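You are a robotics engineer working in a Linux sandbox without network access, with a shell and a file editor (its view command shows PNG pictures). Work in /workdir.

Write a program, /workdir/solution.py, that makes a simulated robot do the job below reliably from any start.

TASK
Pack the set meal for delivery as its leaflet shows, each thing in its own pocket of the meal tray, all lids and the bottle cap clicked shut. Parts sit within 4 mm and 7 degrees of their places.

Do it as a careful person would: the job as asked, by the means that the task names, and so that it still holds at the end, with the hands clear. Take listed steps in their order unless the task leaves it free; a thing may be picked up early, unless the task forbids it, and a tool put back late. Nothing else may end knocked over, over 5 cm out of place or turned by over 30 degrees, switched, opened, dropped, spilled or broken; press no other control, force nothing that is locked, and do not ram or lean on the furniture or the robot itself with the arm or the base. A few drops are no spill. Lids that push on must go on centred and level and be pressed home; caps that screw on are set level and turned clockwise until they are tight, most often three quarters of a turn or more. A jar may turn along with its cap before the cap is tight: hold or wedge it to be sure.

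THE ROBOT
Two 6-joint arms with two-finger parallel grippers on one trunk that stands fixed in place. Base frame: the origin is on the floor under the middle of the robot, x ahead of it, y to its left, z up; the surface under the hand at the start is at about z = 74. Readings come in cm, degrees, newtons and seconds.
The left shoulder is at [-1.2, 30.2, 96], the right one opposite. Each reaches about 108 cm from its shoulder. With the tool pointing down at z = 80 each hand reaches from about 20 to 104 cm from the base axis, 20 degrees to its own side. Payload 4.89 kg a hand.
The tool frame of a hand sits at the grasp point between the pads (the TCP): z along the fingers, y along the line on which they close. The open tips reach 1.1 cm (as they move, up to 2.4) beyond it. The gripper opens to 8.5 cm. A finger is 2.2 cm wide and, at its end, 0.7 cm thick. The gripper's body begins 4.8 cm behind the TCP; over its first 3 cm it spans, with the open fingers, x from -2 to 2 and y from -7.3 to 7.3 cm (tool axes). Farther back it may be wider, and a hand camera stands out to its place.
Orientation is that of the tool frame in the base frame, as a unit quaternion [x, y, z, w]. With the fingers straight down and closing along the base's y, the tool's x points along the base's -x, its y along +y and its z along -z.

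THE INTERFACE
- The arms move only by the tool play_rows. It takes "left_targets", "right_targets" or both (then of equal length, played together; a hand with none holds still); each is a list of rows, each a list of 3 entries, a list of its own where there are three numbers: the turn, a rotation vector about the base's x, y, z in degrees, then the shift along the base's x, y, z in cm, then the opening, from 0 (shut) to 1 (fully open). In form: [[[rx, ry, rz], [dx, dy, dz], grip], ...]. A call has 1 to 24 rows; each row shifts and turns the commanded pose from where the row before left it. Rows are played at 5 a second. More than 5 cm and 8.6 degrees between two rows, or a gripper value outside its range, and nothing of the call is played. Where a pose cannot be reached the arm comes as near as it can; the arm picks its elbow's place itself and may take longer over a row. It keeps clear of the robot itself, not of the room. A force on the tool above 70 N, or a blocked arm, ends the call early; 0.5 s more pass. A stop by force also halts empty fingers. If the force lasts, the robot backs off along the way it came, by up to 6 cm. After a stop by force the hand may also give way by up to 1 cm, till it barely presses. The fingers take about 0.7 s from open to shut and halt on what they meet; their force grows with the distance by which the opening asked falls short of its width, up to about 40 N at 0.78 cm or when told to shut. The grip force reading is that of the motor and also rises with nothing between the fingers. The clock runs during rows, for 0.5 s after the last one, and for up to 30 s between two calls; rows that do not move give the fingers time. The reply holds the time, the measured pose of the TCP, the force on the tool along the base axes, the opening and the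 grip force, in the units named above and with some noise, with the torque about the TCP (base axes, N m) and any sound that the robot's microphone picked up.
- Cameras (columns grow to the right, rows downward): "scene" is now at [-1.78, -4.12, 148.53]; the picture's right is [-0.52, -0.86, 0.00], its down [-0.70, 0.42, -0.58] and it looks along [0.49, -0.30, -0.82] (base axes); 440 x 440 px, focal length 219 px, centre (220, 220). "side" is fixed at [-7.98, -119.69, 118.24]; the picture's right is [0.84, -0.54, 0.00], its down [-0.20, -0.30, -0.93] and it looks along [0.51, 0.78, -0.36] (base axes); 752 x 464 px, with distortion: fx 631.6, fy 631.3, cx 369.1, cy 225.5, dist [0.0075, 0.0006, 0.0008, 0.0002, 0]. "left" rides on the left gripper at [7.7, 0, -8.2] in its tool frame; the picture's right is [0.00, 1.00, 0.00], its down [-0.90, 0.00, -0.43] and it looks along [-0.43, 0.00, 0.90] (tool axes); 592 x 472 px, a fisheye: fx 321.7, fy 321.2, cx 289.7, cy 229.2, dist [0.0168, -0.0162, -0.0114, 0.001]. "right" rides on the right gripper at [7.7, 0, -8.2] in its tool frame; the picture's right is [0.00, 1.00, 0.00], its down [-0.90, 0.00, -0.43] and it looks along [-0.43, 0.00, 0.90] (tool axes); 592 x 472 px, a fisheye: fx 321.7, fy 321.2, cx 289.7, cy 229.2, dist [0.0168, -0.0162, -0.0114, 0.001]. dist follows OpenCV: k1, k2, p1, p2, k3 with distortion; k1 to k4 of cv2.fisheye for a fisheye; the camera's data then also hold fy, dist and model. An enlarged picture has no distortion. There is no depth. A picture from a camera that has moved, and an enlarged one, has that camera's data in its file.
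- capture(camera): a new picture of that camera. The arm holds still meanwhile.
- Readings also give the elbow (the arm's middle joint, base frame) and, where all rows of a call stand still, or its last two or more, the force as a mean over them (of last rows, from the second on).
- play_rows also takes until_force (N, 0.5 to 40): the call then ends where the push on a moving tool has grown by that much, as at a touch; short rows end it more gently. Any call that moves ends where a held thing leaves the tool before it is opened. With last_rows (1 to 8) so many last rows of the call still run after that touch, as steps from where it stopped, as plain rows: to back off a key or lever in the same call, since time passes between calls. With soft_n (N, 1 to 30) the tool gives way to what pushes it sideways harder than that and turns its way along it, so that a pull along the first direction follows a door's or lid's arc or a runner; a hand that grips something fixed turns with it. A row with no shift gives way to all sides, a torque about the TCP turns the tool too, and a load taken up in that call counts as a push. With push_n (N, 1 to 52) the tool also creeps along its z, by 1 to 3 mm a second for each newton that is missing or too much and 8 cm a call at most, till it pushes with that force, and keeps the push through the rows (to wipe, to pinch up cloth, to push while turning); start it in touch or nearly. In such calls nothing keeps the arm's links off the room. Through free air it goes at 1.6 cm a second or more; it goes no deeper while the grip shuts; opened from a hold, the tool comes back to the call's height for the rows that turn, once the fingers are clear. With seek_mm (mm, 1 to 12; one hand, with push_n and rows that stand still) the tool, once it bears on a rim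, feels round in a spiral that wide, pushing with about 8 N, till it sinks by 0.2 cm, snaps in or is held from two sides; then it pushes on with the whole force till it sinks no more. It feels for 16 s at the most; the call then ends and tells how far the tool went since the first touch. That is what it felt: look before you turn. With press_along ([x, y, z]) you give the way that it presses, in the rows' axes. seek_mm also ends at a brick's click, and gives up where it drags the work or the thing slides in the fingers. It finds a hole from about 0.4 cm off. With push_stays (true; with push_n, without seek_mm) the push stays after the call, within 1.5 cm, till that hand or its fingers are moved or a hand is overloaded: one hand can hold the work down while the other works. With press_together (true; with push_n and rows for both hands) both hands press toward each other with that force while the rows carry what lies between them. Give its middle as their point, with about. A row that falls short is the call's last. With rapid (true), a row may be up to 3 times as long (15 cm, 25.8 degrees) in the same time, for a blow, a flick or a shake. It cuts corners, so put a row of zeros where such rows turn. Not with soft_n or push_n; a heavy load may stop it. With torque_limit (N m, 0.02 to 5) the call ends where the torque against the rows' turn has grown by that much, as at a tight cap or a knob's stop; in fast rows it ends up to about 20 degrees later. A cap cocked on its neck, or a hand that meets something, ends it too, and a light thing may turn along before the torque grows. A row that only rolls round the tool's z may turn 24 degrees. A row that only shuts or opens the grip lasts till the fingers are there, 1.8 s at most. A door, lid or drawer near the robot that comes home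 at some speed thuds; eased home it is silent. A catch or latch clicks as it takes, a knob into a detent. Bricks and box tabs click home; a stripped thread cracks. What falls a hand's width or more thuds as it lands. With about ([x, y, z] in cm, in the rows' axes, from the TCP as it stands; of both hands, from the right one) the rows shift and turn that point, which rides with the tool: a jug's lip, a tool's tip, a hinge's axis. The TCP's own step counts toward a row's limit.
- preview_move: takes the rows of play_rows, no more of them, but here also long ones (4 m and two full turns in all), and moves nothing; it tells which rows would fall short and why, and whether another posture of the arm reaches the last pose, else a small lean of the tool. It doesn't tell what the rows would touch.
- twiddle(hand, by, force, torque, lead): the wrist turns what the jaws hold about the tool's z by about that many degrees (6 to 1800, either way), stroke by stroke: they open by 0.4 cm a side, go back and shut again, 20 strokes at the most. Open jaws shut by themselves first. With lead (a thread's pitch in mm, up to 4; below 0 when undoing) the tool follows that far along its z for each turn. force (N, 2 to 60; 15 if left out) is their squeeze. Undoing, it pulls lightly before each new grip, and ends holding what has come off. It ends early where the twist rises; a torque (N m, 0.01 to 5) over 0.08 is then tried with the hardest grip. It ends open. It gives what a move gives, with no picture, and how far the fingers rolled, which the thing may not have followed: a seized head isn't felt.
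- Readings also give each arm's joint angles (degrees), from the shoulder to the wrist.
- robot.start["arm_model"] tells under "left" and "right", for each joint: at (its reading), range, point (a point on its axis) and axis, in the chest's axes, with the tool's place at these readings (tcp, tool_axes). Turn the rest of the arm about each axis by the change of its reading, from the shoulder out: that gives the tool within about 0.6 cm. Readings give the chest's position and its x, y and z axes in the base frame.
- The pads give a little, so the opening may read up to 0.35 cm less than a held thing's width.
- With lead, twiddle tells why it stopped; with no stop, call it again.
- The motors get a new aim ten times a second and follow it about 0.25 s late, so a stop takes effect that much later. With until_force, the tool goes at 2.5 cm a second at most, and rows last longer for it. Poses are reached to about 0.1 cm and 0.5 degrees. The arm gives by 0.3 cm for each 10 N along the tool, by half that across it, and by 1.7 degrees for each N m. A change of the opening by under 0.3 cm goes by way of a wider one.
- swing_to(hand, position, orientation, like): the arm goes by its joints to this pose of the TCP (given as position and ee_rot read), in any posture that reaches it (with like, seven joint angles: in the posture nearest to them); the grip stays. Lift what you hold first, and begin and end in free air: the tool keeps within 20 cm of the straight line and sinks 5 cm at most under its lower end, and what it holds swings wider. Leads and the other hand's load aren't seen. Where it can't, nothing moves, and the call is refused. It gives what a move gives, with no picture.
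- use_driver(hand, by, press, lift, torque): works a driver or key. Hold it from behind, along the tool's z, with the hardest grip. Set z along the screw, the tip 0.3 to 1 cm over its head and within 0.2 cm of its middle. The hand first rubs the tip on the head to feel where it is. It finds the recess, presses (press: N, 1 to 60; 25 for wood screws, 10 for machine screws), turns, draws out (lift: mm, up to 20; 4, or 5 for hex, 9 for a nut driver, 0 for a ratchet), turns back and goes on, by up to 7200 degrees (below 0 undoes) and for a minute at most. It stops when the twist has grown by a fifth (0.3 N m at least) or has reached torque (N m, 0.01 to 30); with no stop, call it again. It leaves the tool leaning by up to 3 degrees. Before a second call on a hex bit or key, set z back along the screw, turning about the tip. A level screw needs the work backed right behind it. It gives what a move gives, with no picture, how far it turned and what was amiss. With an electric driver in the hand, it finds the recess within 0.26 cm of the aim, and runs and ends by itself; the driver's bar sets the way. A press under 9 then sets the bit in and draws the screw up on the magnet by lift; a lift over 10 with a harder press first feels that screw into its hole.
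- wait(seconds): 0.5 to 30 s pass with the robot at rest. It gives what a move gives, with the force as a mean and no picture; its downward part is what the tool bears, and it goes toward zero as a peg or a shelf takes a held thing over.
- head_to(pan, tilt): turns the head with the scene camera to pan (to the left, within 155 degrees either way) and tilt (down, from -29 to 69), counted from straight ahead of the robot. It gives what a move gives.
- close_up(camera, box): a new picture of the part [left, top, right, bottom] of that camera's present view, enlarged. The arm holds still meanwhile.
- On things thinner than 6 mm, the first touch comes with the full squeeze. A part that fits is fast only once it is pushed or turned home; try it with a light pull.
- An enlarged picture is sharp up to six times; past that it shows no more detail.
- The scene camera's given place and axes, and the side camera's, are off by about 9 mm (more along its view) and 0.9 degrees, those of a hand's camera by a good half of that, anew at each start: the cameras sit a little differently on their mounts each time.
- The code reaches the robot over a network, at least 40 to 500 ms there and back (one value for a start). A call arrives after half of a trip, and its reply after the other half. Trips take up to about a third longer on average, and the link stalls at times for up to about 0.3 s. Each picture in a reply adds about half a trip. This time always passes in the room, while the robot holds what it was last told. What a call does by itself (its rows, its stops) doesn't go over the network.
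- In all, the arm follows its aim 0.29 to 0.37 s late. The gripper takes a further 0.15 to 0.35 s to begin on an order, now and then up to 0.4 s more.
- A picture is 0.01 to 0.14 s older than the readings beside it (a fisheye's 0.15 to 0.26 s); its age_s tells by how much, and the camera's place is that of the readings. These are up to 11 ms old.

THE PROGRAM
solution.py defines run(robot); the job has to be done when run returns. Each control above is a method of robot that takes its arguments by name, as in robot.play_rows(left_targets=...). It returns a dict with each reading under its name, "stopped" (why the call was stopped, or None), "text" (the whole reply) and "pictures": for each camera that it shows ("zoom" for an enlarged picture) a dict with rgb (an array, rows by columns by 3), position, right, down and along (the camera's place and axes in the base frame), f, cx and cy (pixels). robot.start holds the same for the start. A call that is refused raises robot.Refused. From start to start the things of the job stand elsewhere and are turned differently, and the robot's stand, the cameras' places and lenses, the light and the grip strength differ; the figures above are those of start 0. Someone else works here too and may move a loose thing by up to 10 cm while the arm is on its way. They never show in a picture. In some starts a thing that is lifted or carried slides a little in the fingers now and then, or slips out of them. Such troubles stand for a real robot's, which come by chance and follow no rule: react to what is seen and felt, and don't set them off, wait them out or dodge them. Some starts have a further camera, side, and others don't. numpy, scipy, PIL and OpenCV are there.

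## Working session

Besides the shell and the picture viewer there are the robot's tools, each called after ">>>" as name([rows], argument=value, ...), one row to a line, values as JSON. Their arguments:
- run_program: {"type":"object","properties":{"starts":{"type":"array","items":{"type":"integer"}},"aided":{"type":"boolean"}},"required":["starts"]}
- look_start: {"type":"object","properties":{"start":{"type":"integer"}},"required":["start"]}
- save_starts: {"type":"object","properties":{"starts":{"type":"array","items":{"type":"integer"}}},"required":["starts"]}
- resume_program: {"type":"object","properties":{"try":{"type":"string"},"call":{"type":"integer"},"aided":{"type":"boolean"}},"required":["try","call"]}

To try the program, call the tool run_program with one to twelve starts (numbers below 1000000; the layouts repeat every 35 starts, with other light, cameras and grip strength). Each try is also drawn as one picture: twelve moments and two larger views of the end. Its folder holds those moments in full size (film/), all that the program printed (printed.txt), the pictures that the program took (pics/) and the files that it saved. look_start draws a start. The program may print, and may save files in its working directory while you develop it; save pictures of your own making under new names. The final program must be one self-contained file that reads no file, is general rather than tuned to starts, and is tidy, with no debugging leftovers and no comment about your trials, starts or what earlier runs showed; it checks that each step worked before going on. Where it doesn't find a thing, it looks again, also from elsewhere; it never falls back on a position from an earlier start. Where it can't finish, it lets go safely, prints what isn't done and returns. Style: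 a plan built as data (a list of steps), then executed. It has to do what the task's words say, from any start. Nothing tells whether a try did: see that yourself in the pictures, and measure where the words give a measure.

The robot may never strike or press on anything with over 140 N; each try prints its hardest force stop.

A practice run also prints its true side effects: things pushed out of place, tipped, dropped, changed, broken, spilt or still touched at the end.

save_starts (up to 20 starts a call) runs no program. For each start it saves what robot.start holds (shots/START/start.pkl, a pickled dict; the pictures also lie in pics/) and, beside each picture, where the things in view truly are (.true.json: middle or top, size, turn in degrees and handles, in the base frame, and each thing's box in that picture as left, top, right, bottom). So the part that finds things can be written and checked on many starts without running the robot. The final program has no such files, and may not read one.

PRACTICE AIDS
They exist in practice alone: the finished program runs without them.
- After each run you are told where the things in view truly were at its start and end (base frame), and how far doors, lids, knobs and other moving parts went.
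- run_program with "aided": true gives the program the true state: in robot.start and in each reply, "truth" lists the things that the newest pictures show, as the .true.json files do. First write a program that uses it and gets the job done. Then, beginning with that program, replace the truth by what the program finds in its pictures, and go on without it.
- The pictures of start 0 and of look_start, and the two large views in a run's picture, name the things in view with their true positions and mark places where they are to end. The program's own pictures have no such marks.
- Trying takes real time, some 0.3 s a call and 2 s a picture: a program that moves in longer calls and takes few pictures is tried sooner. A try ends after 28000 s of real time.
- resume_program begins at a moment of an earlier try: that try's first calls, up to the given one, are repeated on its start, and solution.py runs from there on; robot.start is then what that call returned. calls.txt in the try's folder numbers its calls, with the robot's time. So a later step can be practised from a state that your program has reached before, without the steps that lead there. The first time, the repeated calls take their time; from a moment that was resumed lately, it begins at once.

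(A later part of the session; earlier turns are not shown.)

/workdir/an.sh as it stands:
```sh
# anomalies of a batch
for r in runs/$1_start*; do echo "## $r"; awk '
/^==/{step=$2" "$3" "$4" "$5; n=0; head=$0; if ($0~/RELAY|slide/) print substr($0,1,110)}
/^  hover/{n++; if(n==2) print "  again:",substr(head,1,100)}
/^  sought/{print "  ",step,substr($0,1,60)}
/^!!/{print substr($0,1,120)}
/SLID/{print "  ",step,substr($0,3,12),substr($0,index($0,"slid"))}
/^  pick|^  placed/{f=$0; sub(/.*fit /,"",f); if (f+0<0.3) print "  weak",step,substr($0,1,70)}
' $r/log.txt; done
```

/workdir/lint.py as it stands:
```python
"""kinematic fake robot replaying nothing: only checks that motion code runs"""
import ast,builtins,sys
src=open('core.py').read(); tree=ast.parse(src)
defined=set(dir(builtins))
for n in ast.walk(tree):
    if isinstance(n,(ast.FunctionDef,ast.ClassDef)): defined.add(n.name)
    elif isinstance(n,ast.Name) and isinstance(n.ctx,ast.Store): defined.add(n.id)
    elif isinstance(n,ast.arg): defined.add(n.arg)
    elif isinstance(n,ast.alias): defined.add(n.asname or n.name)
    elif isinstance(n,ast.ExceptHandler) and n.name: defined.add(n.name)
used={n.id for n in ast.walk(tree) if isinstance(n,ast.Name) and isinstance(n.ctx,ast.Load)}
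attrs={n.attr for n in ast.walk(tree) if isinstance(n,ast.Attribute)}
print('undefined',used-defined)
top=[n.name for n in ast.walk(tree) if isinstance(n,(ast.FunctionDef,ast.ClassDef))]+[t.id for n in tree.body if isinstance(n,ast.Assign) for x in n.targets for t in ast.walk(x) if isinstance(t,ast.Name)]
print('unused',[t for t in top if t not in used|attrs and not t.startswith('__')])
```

>>> run_program(starts=[177,190,192,183], aided=true)

```text
start 177: the program ran to its end; ended at 738 s after 353 calls; force stops 0; side effects: none; picture: runs/025_start177/film.png
truly, at the start (base frame, cm): meal tray middle [72.0, -2.6, 74.8], turned -89.0 degrees; kimchi cup middle [54.1, 37.0, 75.9], turned 116.0 degrees; pickled radish cup middle [58.6, 18.5, 75.9], turned -83.0 degrees; spinach cup middle [74.8, 18.4, 75.9], turned -114.0 degrees; braised bean cup middle [65.7, 17.8, 75.9], turned -90.0 degrees; carrot salad cup middle [56.1, 27.2, 75.9], turned -168.0 degrees; rice tub middle [76.5, -25.9, 75.9], turned -75.0 degrees; rolled omelette tub middle [65.4, -42.0, 75.9], turned -118.0 degrees; foil rice roll middle [53.8, -17.7, 75.9], turned 84.0 degrees; yoghurt drink middle [83.9, 34.8, 77.7], turned 108.0 degrees; soy sauce bottle middle [55.0, 9.6, 76.5], turned 124.0 degrees; seaweed packet middle [56.1, -42.1, 76.2], turned -11.0 degrees; cutlery box middle [96.0, -39.6, 75.1], turned 74.0 degrees; round lid middle [65.1, 27.4, 74.5], turned -179.0 degrees; round lid middle [86.1, 18.2, 74.5], turned -104.0 degrees; round lid middle [80.8, 26.8, 74.5], turned -91.0 degrees
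truly, at the end (base frame, cm): meal tray middle [72.0, -2.6, 74.8], turned -89.0 degrees; kimchi cup middle [80.8, 8.4, 76.3], turned 87.0 degrees; pickled radish cup middle [81.0, 1.1, 76.3], turned -92.0 degrees; spinach cup middle [81.1, -6.1, 76.3], turned -132.0 degrees; braised bean cup middle [81.3, -13.2, 76.3], turned -118.0 degrees; carrot salad cup middle [73.7, -14.3, 76.3], turned 163.0 degrees; rice tub middle [73.2, 6.5, 76.3], turned 91.0 degrees; rolled omelette tub middle [73.3, -5.1, 76.3], turned -89.0 degrees; foil rice roll middle [66.6, 4.4, 76.3], turned 91.0 degrees; yoghurt drink middle [66.6, -6.4, 78.1], turned 80.0 degrees; soy sauce bottle middle [66.8, -10.9, 76.9], turned 86.0 degrees; seaweed packet middle [66.3, -15.3, 76.6], turned 90.0 degrees; cutlery box middle [61.7, 0.2, 75.5], turned 91.0 degrees; round lid middle [81.0, 1.1, 77.9], turned 162.0 degrees; round lid middle [73.7, -14.3, 77.9], turned -122.0 degrees; round lid middle [81.3, -13.2, 77.9], turned -130.0 degrees
The meal is packed.
real 1198 s cpu 48 s, 80 pictures, 273 calls troubles 0

start 190: the program ran to its end; ended at 881 s after 419 calls; force stops 0; side effects: none; picture: runs/025_start190/film.png
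truly, at the start (base frame, cm): meal tray middle [69.2, -11.6, 74.8], turned -46.0 degrees; kimchi cup middle [47.4, 5.0, 75.9], turned -40.0 degrees; pickled radish cup middle [52.3, -20.4, 75.9], turned -126.0 degrees; spinach cup middle [40.0, 11.2, 75.9], turned -151.0 degrees; braised bean cup middle [46.4, -4.8, 75.9], turned -33.0 degrees; carrot salad cup middle [34.4, 1.6, 75.9], turned 155.0 degrees; rice tub middle [89.3, -24.8, 75.9], turned -62.0 degrees; rolled omelette tub middle [95.4, -43.2, 75.9], turned -50.0 degrees; foil rice roll middle [79.9, -41.2, 75.9], turned -61.0 degrees; yoghurt drink middle [55.1, 30.4, 77.7], turned -9.0 degrees; soy sauce bottle middle [51.2, 11.9, 76.5], turned -134.0 degrees; seaweed packet middle [91.8, -50.3, 76.2], turned -106.0 degrees; cutlery box middle [102.8, -25.6, 75.1], turned -41.0 degrees; round lid middle [56.5, 7.2, 74.5], turned -50.0 degrees; round lid middle [65.0, 13.7, 74.5], turned -38.0 degrees; round lid middle [54.1, 19.5, 74.5], turned -41.0 degrees
truly, at the end (base frame, cm): meal tray middle [69.4, -11.9, 74.8], turned -47.0 degrees; kimchi cup middle [68.8, 2.1, 76.3], turned -38.0 degrees; pickled radish cup middle [73.7, -3.1, 76.3], turned -115.0 degrees; spinach cup middle [78.6, -8.5, 76.3], turned -148.0 degrees; braised bean cup middle [83.5, -13.7, 76.3], turned -50.0 degrees; carrot salad cup middle [78.4, -19.4, 76.3], turned 119.0 degrees; rice tub middle [64.3, -4.5, 76.3], turned -47.0 degrees; rolled omelette tub middle [72.4, -12.9, 76.3], turned -47.0 degrees; foil rice roll middle [60.6, -10.2, 76.3], turned -47.0 degrees; yoghurt drink middle [67.8, -18.1, 78.1], turned -46.0 degrees; soy sauce bottle middle [70.9, -21.6, 76.9], turned 159.0 degrees; seaweed packet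 middle [73.4, -25.1, 76.6], turned -48.0 degrees; cutlery box middle [59.8, -16.7, 75.5], turned -47.0 degrees; round lid middle [83.5, -13.7, 77.9], turned -46.0 degrees; round lid middle [78.4, -19.4, 77.9], turned -66.0 degrees; round lid middle [73.7, -3.1, 77.9], turned -79.0 degrees
The meal is packed.
real 1441 s cpu 51 s, 85 pictures, 334 calls troubles 0

start 192: the program ran to its end; ended at 793 s after 376 calls; force stops 0; side effects: none; picture: runs/025_start192/film.png
truly, at the start (base frame, cm): meal tray middle [67.0, 12.7, 74.8], turned -45.0 degrees; kimchi cup middle [36.2, 22.7, 75.9], turned -46.0 degrees; pickled radish cup middle [46.0, 26.0, 75.9], turned -45.0 degrees; spinach cup middle [48.6, 33.1, 75.9], turned -42.0 degrees; braised bean cup middle [54.2, 28.1, 75.9], turned -142.0 degrees; carrot salad cup middle [49.2, 5.2, 75.9], turned -29.0 degrees; rice tub middle [87.5, -1.6, 75.9], turned -39.0 degrees; rolled omelette tub middle [89.2, -16.8, 75.9], turned -30.0 degrees; foil rice roll middle [74.7, -15.0, 75.9], turned -58.0 degrees; yoghurt drink middle [36.6, 33.9, 77.7], turned 130.0 degrees; soy sauce bottle middle [38.9, 28.5, 76.5], turned 116.0 degrees; seaweed packet middle [82.9, -27.1, 76.2], turned 124.0 degrees; cutlery box middle [101.7, 1.4, 75.1], turned -44.0 degrees; round lid middle [63.7, 38.4, 74.5], turned -119.0 degrees; round lid middle [52.9, 55.7, 74.5], turned -14.0 degrees; round lid middle [66.0, 51.5, 74.5], turned -58.0 degrees
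truly, at the end (base frame, cm): meal tray middle [67.1, 12.8, 74.8], turned -45.0 degrees; kimchi cup middle [65.7, 26.7, 76.3], turned -62.0 degrees; pickled radish cup middle [70.9, 21.5, 76.3], turned -71.0 degrees; spinach cup middle [76.1, 16.5, 76.3], turned -58.0 degrees; braised bean cup middle [81.0, 11.5, 76.3], turned -157.0 degrees; carrot salad cup middle [76.3, 5.4, 76.3], turned -13.0 degrees; rice tub middle [61.8, 20.1, 76.3], turned -45.0 degrees; rolled omelette tub middle [69.9, 11.9, 76.3], turned -45.0 degrees; foil rice roll middle [58.1, 14.2, 76.3], turned -45.0 degrees; yoghurt drink middle [65.6, 6.6, 78.1], turned 125.0 degrees; soy sauce bottle middle [69.0, 3.1, 76.9], turned 91.0 degrees; seaweed packet middle [71.5, -0.3, 76.6], turned 134.0 degrees; cutlery box middle [57.6, 7.6, 75.5], turned -45.0 degrees; round lid middle [81.0, 11.5, 77.9], turned -144.0 degrees; round lid middle [70.9, 21.5, 77.9], turned -49.0 degrees; round lid middle [76.3, 5.4, 77.9], turned -94.0 degrees
cup lid onto kimchi: the cup lid was not standing where it had been
The meal is packed.
real 1292 s cpu 49 s, 86 pictures, 290 calls troubles 1

start 183: the program ran to its end; ended at 742 s after 341 calls; force stops 0; side effects: none; picture: runs/025_start183/film.png
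truly, at the start (base frame, cm): meal tray middle [46.4, -43.0, 74.8], turned -86.0 degrees; kimchi cup middle [41.2, -13.3, 75.9], turned -86.0 degrees; pickled radish cup middle [30.7, -21.4, 75.9], turned 112.0 degrees; spinach cup middle [49.9, -13.9, 75.9], turned -97.0 degrees; braised bean cup middle [39.0, -21.3, 75.9], turned 86.0 degrees; carrot salad cup middle [31.7, -11.1, 75.9], turned -97.0 degrees; rice tub middle [49.4, -66.4, 75.9], turned -86.0 degrees; rolled omelette tub middle [39.7, -82.8, 75.9], turned -91.0 degrees; foil rice roll middle [31.8, -67.5, 75.9], turned 57.0 degrees; yoghurt drink middle [67.6, -10.7, 77.7], turned -45.0 degrees; soy sauce bottle middle [34.0, -4.2, 76.5], turned 135.0 degrees; seaweed packet middle [29.3, -49.5, 76.2], turned 0.0 degrees; cutlery box middle [60.6, -77.8, 75.1], turned 95.0 degrees; round lid middle [53.7, -21.9, 74.5], turned -103.0 degrees; round lid middle [75.4, -13.1, 74.5], turned 79.0 degrees; round lid middle [63.8, -19.7, 74.5], turned -107.0 degrees
truly, at the end (base frame, cm): meal tray middle [46.5, -43.0, 74.8], turned -86.0 degrees; kimchi cup middle [54.7, -31.5, 76.3], turned -112.0 degrees; pickled radish cup middle [55.2, -38.9, 76.3], turned 85.0 degrees; spinach cup middle [55.7, -46.0, 76.3], turned -135.0 degrees; braised bean cup middle [56.0, -53.3, 76.3], turned 50.0 degrees; carrot salad cup middle [48.5, -54.5, 76.3], turned -163.0 degrees; rice tub middle [47.3, -33.9, 76.3], turned -86.0 degrees; rolled omelette tub middle [48.1, -45.4, 76.3], turned -86.0 degrees; foil rice roll middle [40.6, -36.0, 76.3], turned 94.0 degrees; yoghurt drink middle [41.2, -46.7, 78.1], turned -91.0 degrees; soy sauce bottle middle [41.6, -51.4, 76.9], turned 39.0 degrees; seaweed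 packet middle [41.1, -55.7, 76.6], turned 93.0 degrees; cutlery box middle [35.9, -40.6, 75.5], turned 94.0 degrees; round lid middle [54.7, -31.5, 77.9], turned -119.0 degrees; round lid middle [48.5, -54.5, 77.9], turned -117.0 degrees; round lid middle [55.7, -46.0, 77.9], turned -135.0 degrees
The meal is packed.
real 1214 s cpu 48 s, 75 pictures, 266 calls troubles 0
```

```bash
cd /workdir && cat final.sh && sh final.sh && grep -n "note(\|dbg\|felt(\|tag(" solution.py; wc -l solution.py; OPENBLAS_NUM_THREADS=1 python -c "import solution; print(solution.run)"; python lint.py | tail -5; sh an.sh 025 | tail -40
```

```text
cd /workdir; cat src/[a-h]_*.py | grep -v '#dbg$' > final.py; cp final.py solution.py
2172 solution.py
<function run at 0x7fdc90a1f560>
undefined set()
unused []
## runs/025_start177
   omelette into its pocket held #54 [-0 slid [ 0.02 -0.07 -0.56 -0.   -0.46 -0.28] 0.77 w 5.21 SLID
   seaweed into its pocket   sought [ 0.08 -0.31 -0.01] yaw 0.62 F [-0.89 -0.25  7.72] 
## runs/025_start183
   rice into its pocket held #46 [-0 slid [-0.03  0.01 -0.05 -0.    0.04 -0.1 ] 0.71 w 5.19 SLID
   yoghurt into its pocket held #61 [-0 slid [-0.05 -0.12 -0.05 -0.    0.17 -0.  ] 0.65 w 3.81 SLID
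## runs/025_start190
   kimchi into its pocket   sought [ 0.32 -0.22  1.  ] yaw -0.33 F [-0.06  0.19  7.4 ]
   kimchi into its pocket held #23 [ 0 slid [ 0.01 -0.03  0.99  0.    0.    0.  ] 0.67 w 4.98 SLID
  again: == kimchi into its pocket  left lean 0 turn -30 [0.   0.   3.87] cost 0.57 t 132.4
   cup lid onto beans held #48 [-0 slid [-0.    0.03 -0.06  0.   -0.21 -0.  ] 0.47 w 5.7 SLID
   cup lid onto carrot   sought [ 0.01 -0.06 -0.14] yaw -0.26 F [-0.78 -0.04  6.65]
   tub lid onto rice held #60 [ 0 slid [-0.24  0.17  0.35 -0.    0.28  0.01] 0.39 w 5.87 SLID
  again: == tub lid onto rice  right lean 8 turn -180 [-0.13  0.    2.2 ] cost 1.64 t 596.1
  again: == tub lid onto omelette  right lean 22 turn 0 [0.3  0.   2.34] cost 3.19 t 632.5
  weak tub lid onto omelette   placed #66 [ 71.93 -12.22] [-0.42  0.64] -0.19 fit 0.17 
   seaweed into its pocket held #77 [-0 slid [ 0.06 -0.13 -0.07 -0.    0.05 -1.09] 0.7 w 2.2 SLID
   seaweed into its pocket   sought [ 0.02 -0.11 -0.07] yaw 0.41 F [-1.01  0.19  7.46] 
## runs/025_start192
  weak cup lid onto kimchi   pick #35 [42.19 40.9 ] [-1.54  1.11] 0.0 fit 0.06 
!! the cup lid was not standing where it had been
   tub lid onto rice held #62 [-0 slid [ 0.05 -0.04 -0.05  0.    1.83 -0.15] 0.47 w 5.87 SLID
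  again: == tub lid onto rice  left lean 0 turn -180 [0.   0.   2.06] cost 1.87 t 488.1
   tub lid onto rice held #63 [-0 slid [-0.05  0.03  0.09  0.01  0.6   0.29] 0.41 w 5.87 SLID
   tub lid onto omelette held #66 [-0 slid [-0.09 -0.05  0.02 -0.36  0.2   0.63] 0.57 w 5.91 SLID
   seaweed into its pocket   sought [ 0.02 -0.1  -0.  ] yaw -0.10 F [-0.87 -0.75  7.82]
```

>>> run_program(starts=[215,222], aided=false)

```text
start 215: the program ran to its end; ended at 796 s after 353 calls; force stops 0; side effects: none; picture: runs/026_start215/film.png
truly, at the start (base frame, cm): meal tray middle [52.0, -54.3, 74.8], turned -89.0 degrees; kimchi cup middle [48.7, -22.8, 75.9], turned -90.0 degrees; pickled radish cup middle [37.2, -33.7, 75.9], turned 3.0 degrees; spinach cup middle [57.7, -23.7, 75.9], turned -62.0 degrees; braised bean cup middle [45.1, -31.9, 75.9], turned -7.0 degrees; carrot salad cup middle [41.1, -24.4, 75.9], turned -91.0 degrees; rice tub middle [57.7, -77.9, 75.9], turned -76.0 degrees; rolled omelette tub middle [45.5, -91.0, 75.9], turned -72.0 degrees; foil rice roll middle [40.2, -78.6, 75.9], turned 154.0 degrees; yoghurt drink middle [39.1, -15.4, 77.7], turned 56.0 degrees; soy sauce bottle middle [33.0, -15.4, 76.5], turned 94.0 degrees; seaweed packet middle [34.2, -93.9, 76.2], turned 58.0 degrees; cutlery box middle [74.2, -88.9, 75.1], turned 138.0 degrees; round lid middle [56.9, -32.9, 74.5], turned -145.0 degrees; round lid middle [67.6, -31.8, 74.5], turned 24.0 degrees; round lid middle [66.1, -14.6, 74.5], turned -78.0 degrees
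truly, at the end (base frame, cm): meal tray middle [52.1, -54.3, 74.8], turned -89.0 degrees; kimchi cup middle [60.7, -43.4, 76.3], turned -119.0 degrees; pickled radish cup middle [60.8, -50.5, 76.3], turned -5.0 degrees; spinach cup middle [61.1, -57.8, 76.3], turned -101.0 degrees; braised bean cup middle [61.4, -64.9, 76.3], turned -44.0 degrees; carrot salad cup middle [53.6, -65.8, 76.3], turned -110.0 degrees; rice tub middle [53.1, -45.2, 76.3], turned -89.0 degrees; rolled omelette tub middle [53.4, -56.8, 76.3], turned -89.0 degrees; foil rice roll middle [46.4, -47.2, 76.3], turned 91.0 degrees; yoghurt drink middle [46.6, -57.9, 78.1], turned -3.0 degrees; soy sauce bottle middle [46.8, -62.6, 76.9], turned 5.0 degrees; seaweed packet middle [46.3, -66.8, 76.6], turned 91.0 degrees; cutlery box middle [41.5, -51.5, 75.5], turned 92.0 degrees; round lid middle [60.8, -50.5, 77.9], turned -165.0 degrees; round lid middle [61.1, -57.8, 77.9], turned -4.0 degrees; round lid middle [61.4, -64.9, 77.9], turned -126.0 degrees
The meal is packed.

start 222: the program ran to its end; ended at 740 s after 361 calls; force stops 0; side effects: none; picture: runs/026_start222/film.png
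truly, at the start (base frame, cm): meal tray middle [47.5, -38.1, 74.8], turned -92.0 degrees; kimchi cup middle [40.9, -6.5, 75.9], turned -165.0 degrees; pickled radish cup middle [27.5, -32.0, 75.9], turned 44.0 degrees; spinach cup middle [49.5, -5.9, 75.9], turned -98.0 degrees; braised bean cup middle [42.5, -14.4, 75.9], turned -87.0 degrees; carrot salad cup middle [30.2, -10.4, 75.9], turned -139.0 degrees; rice tub middle [49.0, -65.8, 75.9], turned -90.0 degrees; rolled omelette tub middle [42.3, -77.6, 75.9], turned -88.0 degrees; foil rice roll middle [31.3, -64.0, 75.9], turned -130.0 degrees; yoghurt drink middle [69.7, 0.9, 77.7], turned -27.0 degrees; soy sauce bottle middle [31.8, -3.7, 76.5], turned 113.0 degrees; seaweed packet middle [28.2, -80.6, 76.2], turned -6.0 degrees; cutlery box middle [66.2, -68.9, 75.1], turned 158.0 degrees; round lid middle [73.2, -14.3, 74.5], turned 83.0 degrees; round lid middle [49.9, -14.1, 74.5], turned -94.0 degrees; round lid middle [59.8, -6.9, 74.5], turned -71.0 degrees
truly, at the end (base frame, cm): meal tray middle [47.6, -38.3, 74.8], turned -92.0 degrees; kimchi cup middle [57.0, -27.8, 76.3], turned 162.0 degrees; pickled radish cup middle [56.8, -35.0, 76.3], turned -28.0 degrees; spinach cup middle [56.4, -42.2, 76.3], turned -141.0 degrees; braised bean cup middle [56.2, -49.5, 76.3], turned -129.0 degrees; carrot salad cup middle [48.6, -50.0, 76.3], turned 159.0 degrees; rice tub middle [49.4, -29.4, 76.3], turned 88.0 degrees; rolled omelette tub middle [48.8, -41.0, 76.3], turned -92.0 degrees; foil rice roll middle [42.5, -30.9, 76.3], turned 89.0 degrees; yoghurt drink middle [42.0, -41.6, 78.1], turned -70.0 degrees; soy sauce bottle middle [41.8, -46.2, 76.9], turned 11.0 degrees; seaweed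 packet middle [41.1, -50.5, 76.6], turned 86.0 degrees; cutlery box middle [37.2, -34.8, 75.5], turned 88.0 degrees; round lid middle [48.6, -50.0, 77.9], turned -60.0 degrees; round lid middle [57.0, -27.8, 77.9], turned -117.0 degrees; round lid middle [56.4, -42.2, 77.9], turned -104.0 degrees
The meal is packed.
```

View /workdir/runs/026_start215/film.png

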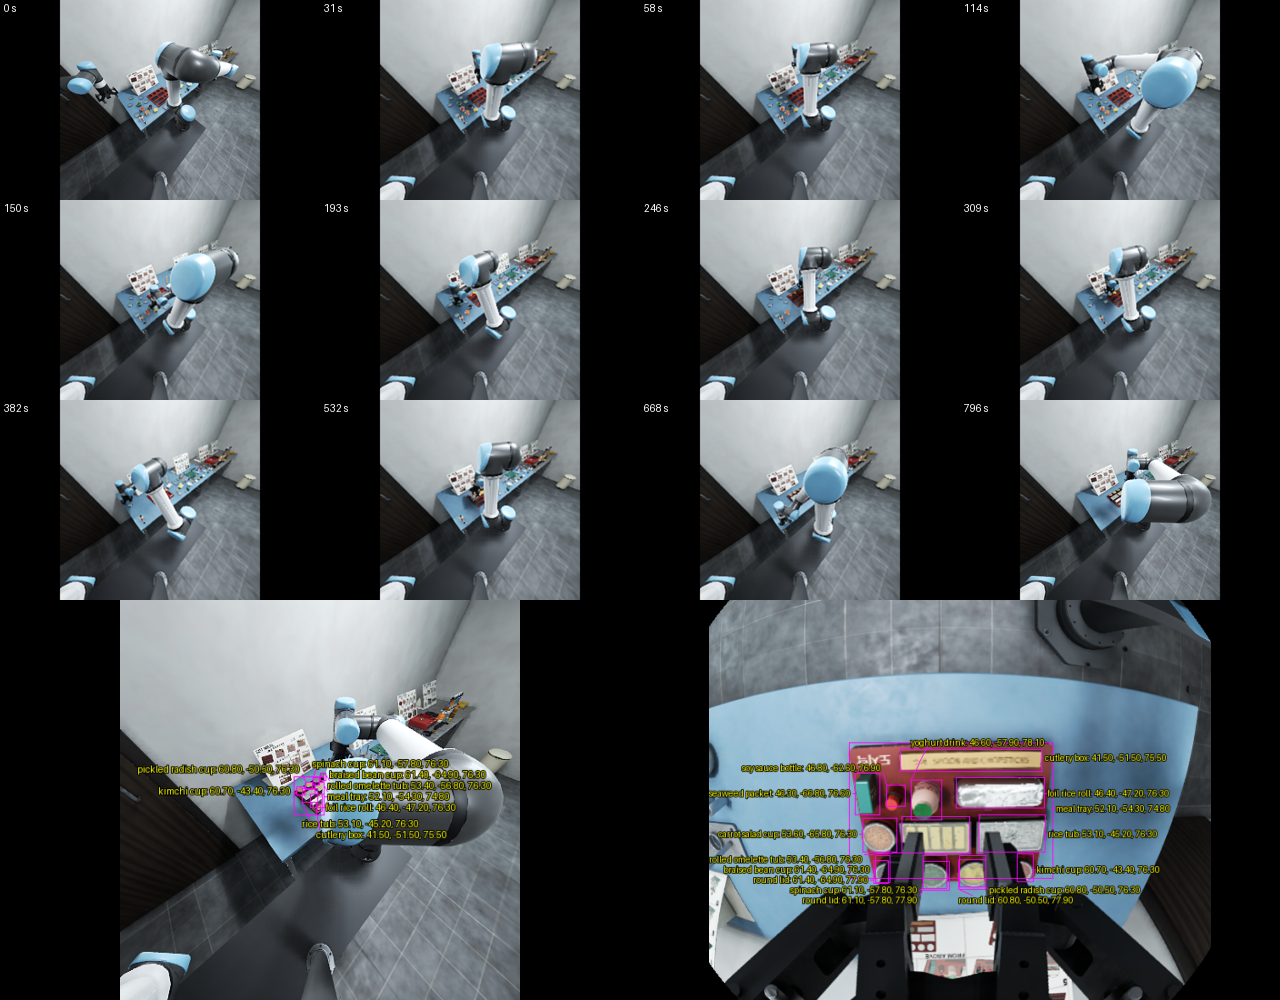

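```bash
cd /workdir && ls runs/026_start215 runs/026_start215/film && cat runs/026_start215/printed.txt runs/026_start222/printed.txt; head -20 runs/026_start215/calls.txt; ls runs/026_start215/pics | tail -5; cat start0/pics/000_scene.true.json 2>/dev/null | head -30
```

```text
runs/026_start215:
calls.txt
film
film.png
pics
printed.txt
solution.py

runs/026_start215/film:
00_0s.png
01_31s.png
02_58s.png
03_114s.png
04_150s.png
05_193s.png
06_246s.png
07_309s.png
08_382s.png
09_532s.png
10_668s.png
11_796s.png
The meal is packed.
The meal is packed.
1 6.6 s play_rows
2 8.1 s play_rows
3 12.1 s play_rows
4 14.6 s play_rows
5 14.9 s capture
6 19.9 s play_rows
7 20.3 s capture
8 24.4 s play_rows
9 24.8 s capture
10 30.9 s play_rows
11 34.6 s play_rows
12 35.1 s capture
13 39.5 s play_rows
14 39.8 s capture
15 45.0 s play_rows
16 45.4 s capture
17 48.3 s play_rows
18 48.7 s capture
19 51.5 s play_rows
20 51.9 s capture
385_right.png
391_right.json
391_right.png
399_right.json
399_right.png
```

```bash
cd /workdir && sed -n 1,520p solution.py
```

```text
"""Pack the set meal into its tray, in the order that the leaflet shows.

Lengths are in cm, angles in degrees, forces in N, all in the robot's base frame.
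"""
from contextlib import contextmanager, suppress
from copy import copy, deepcopy
from dataclasses import dataclass, replace
from functools import cache
from itertools import product

import cv2
import numpy as np
from scipy import ndimage
from scipy.optimize import least_squares
from scipy.spatial.transform import Rotation

HANDS = ("left", "right")
TABLE = 74.0

# The tray in its own frame: x to the right and y away from someone who reads its lettering.
TRAY_SIZE = (30.0, 25.3)
TRAY_TOP = 1.6
TRAY_CORNER = 0.9
POCKET_FLOOR = 0.4


@dataclass(frozen=True)
class Pocket:
    x: float
    y: float
    length: float
    width: float = 0.0  # 0 for a round pocket
    turn: float = 0.0


POCKETS = {
    "kimchi": Pocket(-10.8, 8.95, 4.86),
    "radish": Pocket(-3.6, 8.95, 4.86),
    "spinach": Pocket(3.6, 8.95, 4.86),
    "beans": Pocket(10.8, 8.95, 4.86),
    "carrot": Pocket(11.6, 1.35, 4.86),
    "rice": Pocket(-9.0, 1.35, 9.88, 5.08),
    "omelette": Pocket(2.6, 1.35, 9.88, 5.08),
    "roll": Pocket(-7.2, -5.45, 13.48, 4.28),
    "yoghurt": Pocket(3.5, -5.45, 3.95),
    "soy": Pocket(8.2, -5.45, 2.55),
    "seaweed": Pocket(12.4, -6.05, 5.39, 2.45, 90.0),
    "cutlery": Pocket(-3.0, -10.45, 20.39, 2.68),
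}


@dataclass(frozen=True)
class Colour:
    """Ranges of hue, saturation, lightness against the table's, and share of the table's own tint."""
    hue: tuple = None
    saturation: tuple = (-9, 9)
    light: tuple = (-9, 9)
    tint: tuple = (-9, 9)


@dataclass(frozen=True)
class Face:
    """A level section of a thing by which it is spotted."""
    z: float
    length: float
    width: float
    colour: Colour
    crisp: float = 0.5  # how much its outline counts against its colour
    apart: float = 1.0  # how surely that colour is absent round it
    out: float = 0.0  # of an upright section: how far it lies in front of the thing's axis


ANY, LIGHTER, DARKER = 0, 1, -1


@dataclass(frozen=True)
class Ring:
    """A level edge by which a thing is measured; `side` says where it shows: "near", "far" or "all"."""
    z: float
    length: float
    width: float = 0.0
    corner: float = 0.0
    side: str = "all"
    inside: int = ANY  # how it looks inside the ring, against outside
    bulge: float = 0.0  # the radius of a rounded edge that has this ring as its core


@dataclass(frozen=True)
class Kind:
    name: str
    length: float
    width: float  # 0 for a round thing
    height: float
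    hold: float  # height of the fingertips over its foot
    widest: tuple  # the heights between which the pads touch it
    faces: tuple
    rings: tuple
    count: int = 1
    sink: float = TRAY_TOP - POCKET_FLOOR  # how far it goes down into its pocket, or over what it closes
    see_through: bool = False
    sides: tuple = ()  # upright sections, each as long as the thing is across, by which it is spotted when it lies
    hollow: bool = False  # open at its foot, which shows as a dark middle when it stands on its head

    @property
    def narrow(self):
        return self.width or self.length

    @property
    def slender(self):
        return self.height > self.narrow

    @property
    def stubby(self):
        """Whether it is a box that also fits between the fingers lengthwise."""
        return 0 < self.width and self.length < 7

    @property
    def middle(self):
        return np.array([0, 0, self.height / 2])

    def corners(self, margin=0.0):
        """Points round its foot and its top, in its own frame."""
        rim = outline(self.length + 2 * margin, self.width and self.width + 2 * margin, step=1.5)[0]
        return np.vstack([lift3(rim, 0.0), lift3(rim, self.height + margin)])

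    def span(self, turn):
        """Its width between fingers that stand at this turn from its long axis."""
        return self.width if self.width and abs(wrap(turn, 180)) < 60 else self.length


def cup(name, colour):
    rings = (Ring(3.8, 5.17, inside=LIGHTER), Ring(3.79, 4.855, inside=DARKER),
             Ring(3.25, 4.99, side="near", inside=LIGHTER), Ring(0.15, 4.4, side="near"))
    sides = (Face(1.7, 4.7, 3.3, colour, 0.5, 0.5), Face(3.52, 2.6, 0.56, WHITE, 0.3, out=2.4))
    return Kind(name, 5.1, 0, 3.8, 1.8, (3.0, 3.8), (Face(3.8, 4.9, 0, colour),), rings, sides=sides)


def tub(name, colour):
    rings = (Ring(3.8, 10.08, 5.255, 0.6, inside=LIGHTER), Ring(3.76, 9.79, 4.995, 0.5, inside=DARKER))
    return Kind(name, 10.0, 5.2, 3.8, 1.8, (3.0, 3.8), (Face(3.8, 10.0, 5.2, colour),), rings)


def lid(name, long, wide, count):
    def ring(z, less, side, inside):
        return Ring(z, long - less, wide and wide - less, 0.15, side, inside)

    smoky = Colour(tint=(-0.3, 0.9), saturation=(-1, 0.27), light=(-0.5, 0.45))
    rings = (ring(1.0, 0.02, "far", ANY), ring(0.85, 0.14, "far", DARKER),
             ring(0.81, 0.0, "near", LIGHTER), ring(0.05, 0.06, "near", DARKER))
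    return Kind(name, long, wide, 1.0, 0.15, (0.0, 1.0), (Face(1.0, long, wide, smoky, 0.8, 0.0),), rings,
                count=count, sink=0.8, see_through=True)


PALE = Colour(saturation=(-1, 0.13), light=(0.04, 9), tint=(-9, 0.5))
DARK = Colour(saturation=(-1, 0.3), light=(-9, -0.25), tint=(-9, 0.4))
GLOSSY_DARK = replace(DARK, light=(-9, 0.0))
BROWN = replace(GLOSSY_DARK, saturation=(-1, 0.5))
WHITE = Colour(saturation=(-1, 0.2), light=(-0.05, 9), tint=(-9, 0.6))
PINK = Colour((-60, 20), (0.04, 0.6), (-0.5, 9))
TEAL = Colour((167, 205), (0.2, 9))
RED = Colour((-25, 20), (0.25, 9))
KINDS = {kind.name: kind for kind in (
    cup("kimchi", Colour((-39, -5), (0.25, 9))),
    cup("carrot", Colour((-73, -39), (0.25, 9))),
    cup("radish", Colour((-105, -73), (0.25, 9))),
    cup("spinach", Colour((-155, -107), (0.25, 9))),
    cup("beans", DARK),
    tub("rice", PALE),
    tub("omelette", Colour((-115, -55), (0.07, 0.45), (-0.05, 9))),
    lid("cup lid", 5.7, 0, 5),
    lid("tub lid", 10.68, 5.88, 2),
    Kind("roll", 12.8, 4.0, 3.8, 1.5, (1.5, 2.6), (Face(2.8, 12.6, 3.8, PALE, 0.3, 0.7),),
         (Ring(2.47, 10.2, 1.4, side="far", bulge=1.3),)),
    Kind("yoghurt", 3.8, 0, 7.5, 3.2, (3.2, 5.3), (Face(7.5, 2.4, 0, Colour((-170, -125), (0.45, 9))),),
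         (Ring(7.52, 2.42), Ring(0.16, 3.78, side="near")),
         sides=(Face(2.7, 3.9, 5.4, PINK), Face(6.9, 2.4, 1.2, PINK))),
    Kind("soy", 2.4, 0, 5.0, 1.6, (1.6, 3.2), (Face(2.2, 2.5, 0, GLOSSY_DARK, 0.05, 0.5), Face(4.8, 1.2, 0, WHITE)),
         (Ring(4.83, 1.09), Ring(3.95, 1.13, side="near", inside=LIGHTER),
          Ring(3.45, 2.41), Ring(0.0, 2.42, side="near")),
         sides=(Face(1.8, 2.5, 3.6, BROWN), Face(4.4, 1.15, 0.9, WHITE))),
    Kind("seaweed", 5.2, 2.2, 4.5, 2.0, (2.0, 4.2), (Face(4.4, 5.1, 2.1, TEAL, 0.6), Face(2.2, 5.2, 2.2, TEAL, 0.1)),
         (Ring(4.41, 5.05, 2.15, 0.3, "far"), Ring(0.2, 5.03, 1.99, 0.3, "near")),
         sides=(Face(2.25, 5.15, 4.45, TEAL, 0.7, out=1.1),)),
    Kind("cutlery", 20.0, 2.4, 2.2, 1.3, (1.3, 2.2), (Face(2.2, 20.0, 2.4, Colour((-92, -52), (0.13, 9))),),
         (Ring(2.15, 19.9, 2.35, 0.3),)),
    Kind("cap", 1.75, 0, 1.3, 0.2, (0.2, 1.3), (Face(1.2, 1.7, 0, RED, 0.35),),
         (Ring(1.3, 1.71, side="far"), Ring(1.3, 1.71, side="near", inside=LIGHTER), Ring(0.0, 1.74, side="near")),
         sink=1.0, sides=(Face(0.65, 1.75, 1.3, RED),), hollow=True),
)}


@dataclass(frozen=True)
class Step:
    """Put a thing of this kind into its pocket, or press it onto the packed thing named by `onto`."""
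    kind: str
    onto: str = ""

    def __str__(self):
        return f"{self.kind} onto {self.onto}" if self.onto else f"{self.kind} into its pocket"


CUPS, TUBS = ("kimchi", "radish", "spinach", "beans", "carrot"), ("rice", "omelette")
PLAN = [
    *(Step(name) for name in CUPS),
    *(Step("cup lid", onto=name) for name in CUPS),
    *(Step(name) for name in TUBS),
    *(Step("tub lid", onto=name) for name in TUBS),
    *(Step(name) for name in ("roll", "yoghurt", "soy", "seaweed")),
    Step("cap", onto="soy"),
    Step("cutlery"),
]


class Trouble(Exception):
    """A step did not work out."""


class OutOfReach(Trouble):
    """No hand can get at a thing as matters stand."""


class Missing(Trouble):
    """A thing has to be looked for about this place; it may have fallen there."""

    def __init__(self, reason, kind, xy, fallen=False):
        super().__init__(reason)
        self.kind, self.xy, self.fallen = kind, xy, fallen


MISHAPS = (Trouble, ValueError, IndexError, cv2.error)  # the last three come of pictures that show too little


# ---------------------------------------------------------------- geometry

def wrap(angle, period=360.0):
    return (angle + period / 2) % period - period / 2


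def heading(angle):
    a = np.radians(angle)
    return np.stack([np.cos(a), np.sin(a)], -1)


def bearing(v):
    return np.degrees(np.arctan2(v[..., 1], v[..., 0]))


def turn2(angle):
    c, s = heading(angle)
    return np.array([[c, -s], [s, c]])


def turn3(axis, angle):
    vectors = np.outer(angle, np.eye(3)["xyz".index(axis)])
    return Rotation.from_rotvec(vectors, degrees=True).as_matrix().reshape(*np.shape(angle), 3, 3)


def lift3(xy, z):
    xy = np.asarray(xy, float)
    return np.concatenate([xy, np.broadcast_to(z, xy.shape[:-1])[..., None]], -1)


def length(v):
    return np.linalg.norm(v, axis=-1)


def outline(long, wide, corner=0.0, step=0.25):
    """Points and outward normals round a circle (wide = 0) or along the straight sides of a box."""
    if not wide:
        normals = heading(np.linspace(0, 360, max(24, int(np.pi * long / step)), endpoint=False))
        return normals * long / 2, normals
    points, normals = [], []
    for normal, out, side in (((1, 0), long, wide), ((-1, 0), long, wide), ((0, 1), wide, long), ((0, -1), wide, long)):
        half = side / 2 - corner
        along = np.linspace(-half, half, max(7, int(2 * half / step)))
        points.append(np.multiply(normal, out / 2) + np.outer(along, (-normal[1], normal[0])))
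        normals.append(np.tile(normal, (len(along), 1)))
    return np.vstack(points), np.vstack(normals).astype(float)


def outside(local, long, wide):
    """Signed distance of points from a circle (wide = 0) or a box about the origin."""
    if not wide:
        return length(local) - long / 2
    over = np.abs(local) - (long / 2, wide / 2)
    return length(np.maximum(over, 0)) + np.minimum(over.max(-1), 0)


FINGERS_DOWN = np.diag([-1.0, 1.0, -1.0])


@dataclass
class Pose:
    """A place and the axes of a frame, or arrays of them."""
    place: np.ndarray
    axes: np.ndarray

    @staticmethod
    def of(place, yaw, lean=0.0):
        """The hand's camera faces along `yaw`; `lean` tips the fingers toward the camera's side."""
        return Pose(np.array(place, float), turn3("z", yaw) @ FINGERS_DOWN @ turn3("y", lean))

    @staticmethod
    def stack(poses):
        return Pose(np.array([pose.place for pose in poses]), np.array([pose.axes for pose in poses]))

    @property
    def yaw(self):
        return float(bearing(self.axes[:2, 1])) - 90.0

    @property
    def lean(self):
        return float(np.degrees(np.arctan2(self.axes[2, 0], -self.axes[2, 2])))

    def shifted(self, shift):
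        return Pose(self.place + shift, self.axes)

    def raised(self, rise):
        return self.shifted((0, 0, rise))

    def at_height(self, z):
        return Pose(lift3(self.place[..., :2], z), self.axes)

    def __getitem__(self, index):
        return Pose(self.place[index], self.axes[index])

    def apart(self, other):
        """A distance between poses, in which four degrees count as one centimetre."""
        return length(self.place - other.place) + 10 * np.linalg.norm(self.axes - other.axes, axis=(-2, -1))

    def carry(self, points):
        return points @ self.axes.T + self.place

    def __matmul__(self, other):
        return Pose(self.place + self.axes @ other.place, self.axes @ other.axes)

    def inverse(self):
        return Pose(-self.axes.T @ self.place, self.axes.T)


@dataclass
class Grid:
    """A square raster over the table; rows run along y, columns along x."""
    centre: np.ndarray
    half: float
    cell: float

    def __post_init__(self):
        self.size = 2 * int(round(self.half / self.cell)) + 1
        axis = (np.arange(self.size) - self.size // 2) * self.cell
        self.xy = np.stack(np.meshgrid(axis, axis), -1) + self.centre
        axis = axis[0] + (4 * np.arange(-1, self.size // 4 + 2) + 1.5) * self.cell
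        self.coarse = np.stack(np.meshgrid(axis, axis), -1) + self.centre

    def refine(self, values):
        """Spreads smooth values from the coarse points over all cells."""
        fine = cv2.resize(values.astype(np.float32), None, fx=4, fy=4, interpolation=cv2.INTER_LINEAR)
        return np.ascontiguousarray(fine[4:4 + self.size, 4:4 + self.size])

    def index(self, xy):
        ij = np.round((np.asarray(xy) - self.centre) / self.cell).astype(int) + self.size // 2
        ij = np.clip(ij, 0, self.size - 1)
        return ij[..., 1], ij[..., 0]


# ---------------------------------------------------------------- the gripper's shape

FULL_OPENING = 8.5


def tip_reach(opening):
    """How far the fingertips stand beyond the TCP."""
    return float(np.interp(opening, [0, 2.1, 3.4, 4.7, 5.9, 7.2, 8.5], [2.42, 2.40, 2.33, 2.15, 1.91, 1.58, 1.08]))


def fingertips(opening):
    """The two corners of the edge in which the fingers end, midway between the pads, in the tool frame."""
    return np.array([(side, 0, tip_reach(opening)) for side in (-1.1, 1.1)])


def gripper_boxes(opening):
    """The fingers, their links and the palm as (low, high) corners in the tool frame."""
    tip, gap = tip_reach(opening), opening / 2
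    boxes = [((-3.8, -4.3, -9.0), (3.8, 4.3, -7.0)),
             ((-2.0, -2.5, -7.0), (2.0, 2.5, -5.5)),
             ((-0.7, -2.5, -5.5), (0.7, 2.5, -4.8))]
    for x, y0, y1, z0, z1 in ((1.1, gap, gap + 0.75, tip - 1.9, tip),
                              (1.1, gap, gap + 1.4, tip - 3.8, tip - 1.9),
                              (1.6, gap, gap + 2.4, tip - 5.0, tip - 3.8),
                              (2.0, 0.75 * gap, gap + 3.3, -7.8, tip - 5.0)):
        boxes += [((-x, y0, z0), (x, y1, z1)), ((-x, -y1, z0), (x, -y0, z1))]
    return np.array(boxes)


def box_points(low, high, step):
    """Points spread over the surface of a box."""
    axes = [np.linspace(a, b, int(np.ceil((b - a) / step)) + 1) for a, b in zip(low, high)]
    points = np.stack(np.meshgrid(*axes), -1).reshape(-1, 3)
    return points[(np.isclose(points, low) | np.isclose(points, high)).any(1)]


@cache
def hand_shape(opening):
    """The hand as points and radii in the tool frame: the gripper's skin, then balls for its body and camera."""
    skin = np.vstack([box_points(low, high, 1.15 if high[2] > -1.5 else 2.2) for low, high in gripper_boxes(opening)])
    balls = np.array([(0, 0, -11, 4.8), (0, 0, -15, 4.8), (0, 0, -19, 4.8), (8.0, 0, -9.6, 3.0), (4.5, 0, -12, 3.0)])
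    return np.vstack([skin, balls[:, :3]]), np.r_[np.zeros(len(skin)), balls[:, 3]]


# Weights that spread balls along the arm, from the elbow over the wrist's joints.
ARM_BLEND = np.vstack([np.linspace(np.eye(4)[k], np.eye(4)[k + 1], count + 1)[1:] for k, count in enumerate((8, 3, 2))])


# ---------------------------------------------------------------- pictures

TABLE_TINT = np.float32([-0.22, 0.125])  # the blue table's chroma under white light


class View:
    """A picture with its camera. `mount` corrects the stated camera pose: a shift and a turn in its own axes."""

    def __init__(self, reply, camera, tool=None, opening=FULL_OPENING, mount=np.zeros(6), cast=np.zeros(2)):
        self.picture = picture = reply["pictures"][camera]
        self.camera, self.tool, self.opening = camera, tool, opening
        self.rgb = np.asarray(picture["rgb"], np.float32)
        self.focal = np.array([picture["f"], picture.get("fy", picture["f"])])
        self.middle = np.array([picture["cx"], picture["cy"]]) - 0.5
        self.fisheye = picture["dist"] if picture.get("model") == "fisheye" else None
        u, _, v = np.linalg.svd(np.stack([picture["right"], picture["down"], picture["along"]], 1))
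        self.stated_axes = u @ v
        self.remount(mount)
        self.usable = self.find_usable()
        self.rebalance(cast)

    def remount(self, mount):
        self.place = np.asarray(self.picture["position"], float) + self.stated_axes @ mount[:3]
        self.axes = self.stated_axes @ Rotation.from_rotvec(mount[3:], degrees=True).as_matrix()

    def stretch(self, angle):
        k, s = self.fisheye, angle * angle
        return 1 + s * (k[0] + s * (k[1] + s * (k[2] + s * k[3])))

    def project(self, points):
        q = (points - self.place) @ self.axes
        if self.fisheye is None:
            scale = 1 / np.maximum(q[..., 2], 1e-3)
        else:
            radius = np.hypot(q[..., 0], q[..., 1]) + 1e-9
            angle = np.minimum(np.arctan2(radius, q[..., 2]), 1.3)
            scale = angle * self.stretch(angle) / radius
        return q[..., :2] * scale[..., None] * self.focal + self.middle

    def rays(self, pixels):
        """Unit rays through pixels, in the camera's own axes."""
        q = (pixels - self.middle) / self.focal
        if self.fisheye is None:
            return lift3(q, 1.0) / length(lift3(q, 1.0))[..., None]
        radius = length(q) + 1e-9
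        angle = radius
        for _ in range(8):
            angle = radius / self.stretch(angle)
        return lift3(q * (np.sin(angle) / radius)[..., None], np.cos(angle))

    def land(self, rays, z):
        """Where rays meet the level plane at height z."""
        way = rays @ self.axes.T
        return self.place[:2] + way[:, :2] * ((z - self.place[2]) / way[:, 2])[:, None]

    def find_usable(self):
        """The pixels that show the room, not the lens's rim or the hand's own gripper."""
        rows, cols = self.rgb.shape[:2]
        usable = np.zeros((rows, cols), np.uint8)
        usable[2:-2, 2:-2] = 1
        if self.fisheye is not None:
            v, u = np.mgrid[:rows, :cols]
            usable[np.hypot(u - self.middle[0], v - self.middle[1]) > 0.97 * self.focal[0]] = 0
        if self.tool is not None:
            for low, high in gripper_boxes(self.opening)[1:]:
                usable[self.silhouette(self.tool.carry(box_points(low - 0.05, high + 0.05, 1.0)))] = 0
        return usable

    def rebalance(self, cast):
        """Takes the camera's colour cast out, and notes how light the table is."""
        gains = np.exp([-cast[0], 0, -cast[1]]).astype(np.float32)
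        self.rgb = (np.asarray(self.picture["rgb"], np.float32) + 12) * gains - 12
        rgb = self.rgb[::4, ::4][self.usable[::4, ::4] > 0]
        red, blue = chroma(rgb).T
        bare = (blue - red > 0.14) & (red < -0.05) & (blue > 0) & (rgb[:, 1] > 50)
        self.table_light = float(np.median(rgb[bare, 1])) if bare.sum() > 100 else 160.0

    def sample(self, points, image=None):
        """What the picture (or an image made from it) shows at a 2-d array of points, and where it shows them."""
        return self.read(self.project(points).astype(np.float32), self.rgb if image is None else image)

    def read(self, pixels, image):
        values = cv2.remap(image, pixels, None, cv2.INTER_LINEAR, borderMode=cv2.BORDER_REPLICATE)
        return values, cv2.remap(self.usable, pixels, None, cv2.INTER_NEAREST) > 0

    def plane(self, grid, z):
        """The pixels of a level grid's cells, and how steeply each is seen (0 to 1)."""
        points = lift3(grid.coarse, z)
        way = self.place - points
        steep = np.clip((way[..., 2] / length(way) - 0.5) / 0.35, 0, 1)
        return grid.refine(self.project(points)), grid.refine(steep)

    def silhouette(self, points):
        mask = np.zeros(self.rgb.shape[:2], np.uint8)
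        pixels = np.round(np.clip(self.project(points), -3000, 3000)).astype(np.int32)
        return cv2.fillConvexPoly(mask, cv2.convexHull(pixels), 1) > 0

    def hide(self, kind, pose, margin):
        """Leaves out the pixels that a thing covers; of a lid that can be seen through, only its skirt."""
        covered = self.silhouette(pose.carry(kind.corners(margin)))
        if kind.see_through:
            window = outline(kind.length - 0.7, kind.width and kind.width - 0.7)[0]
            covered &= ~np.logical_and(*(self.silhouette(pose.carry(lift3(window, z))) for z in (0.0, kind.height)))
        self.usable[covered] = 0


def chroma(rgb):
```

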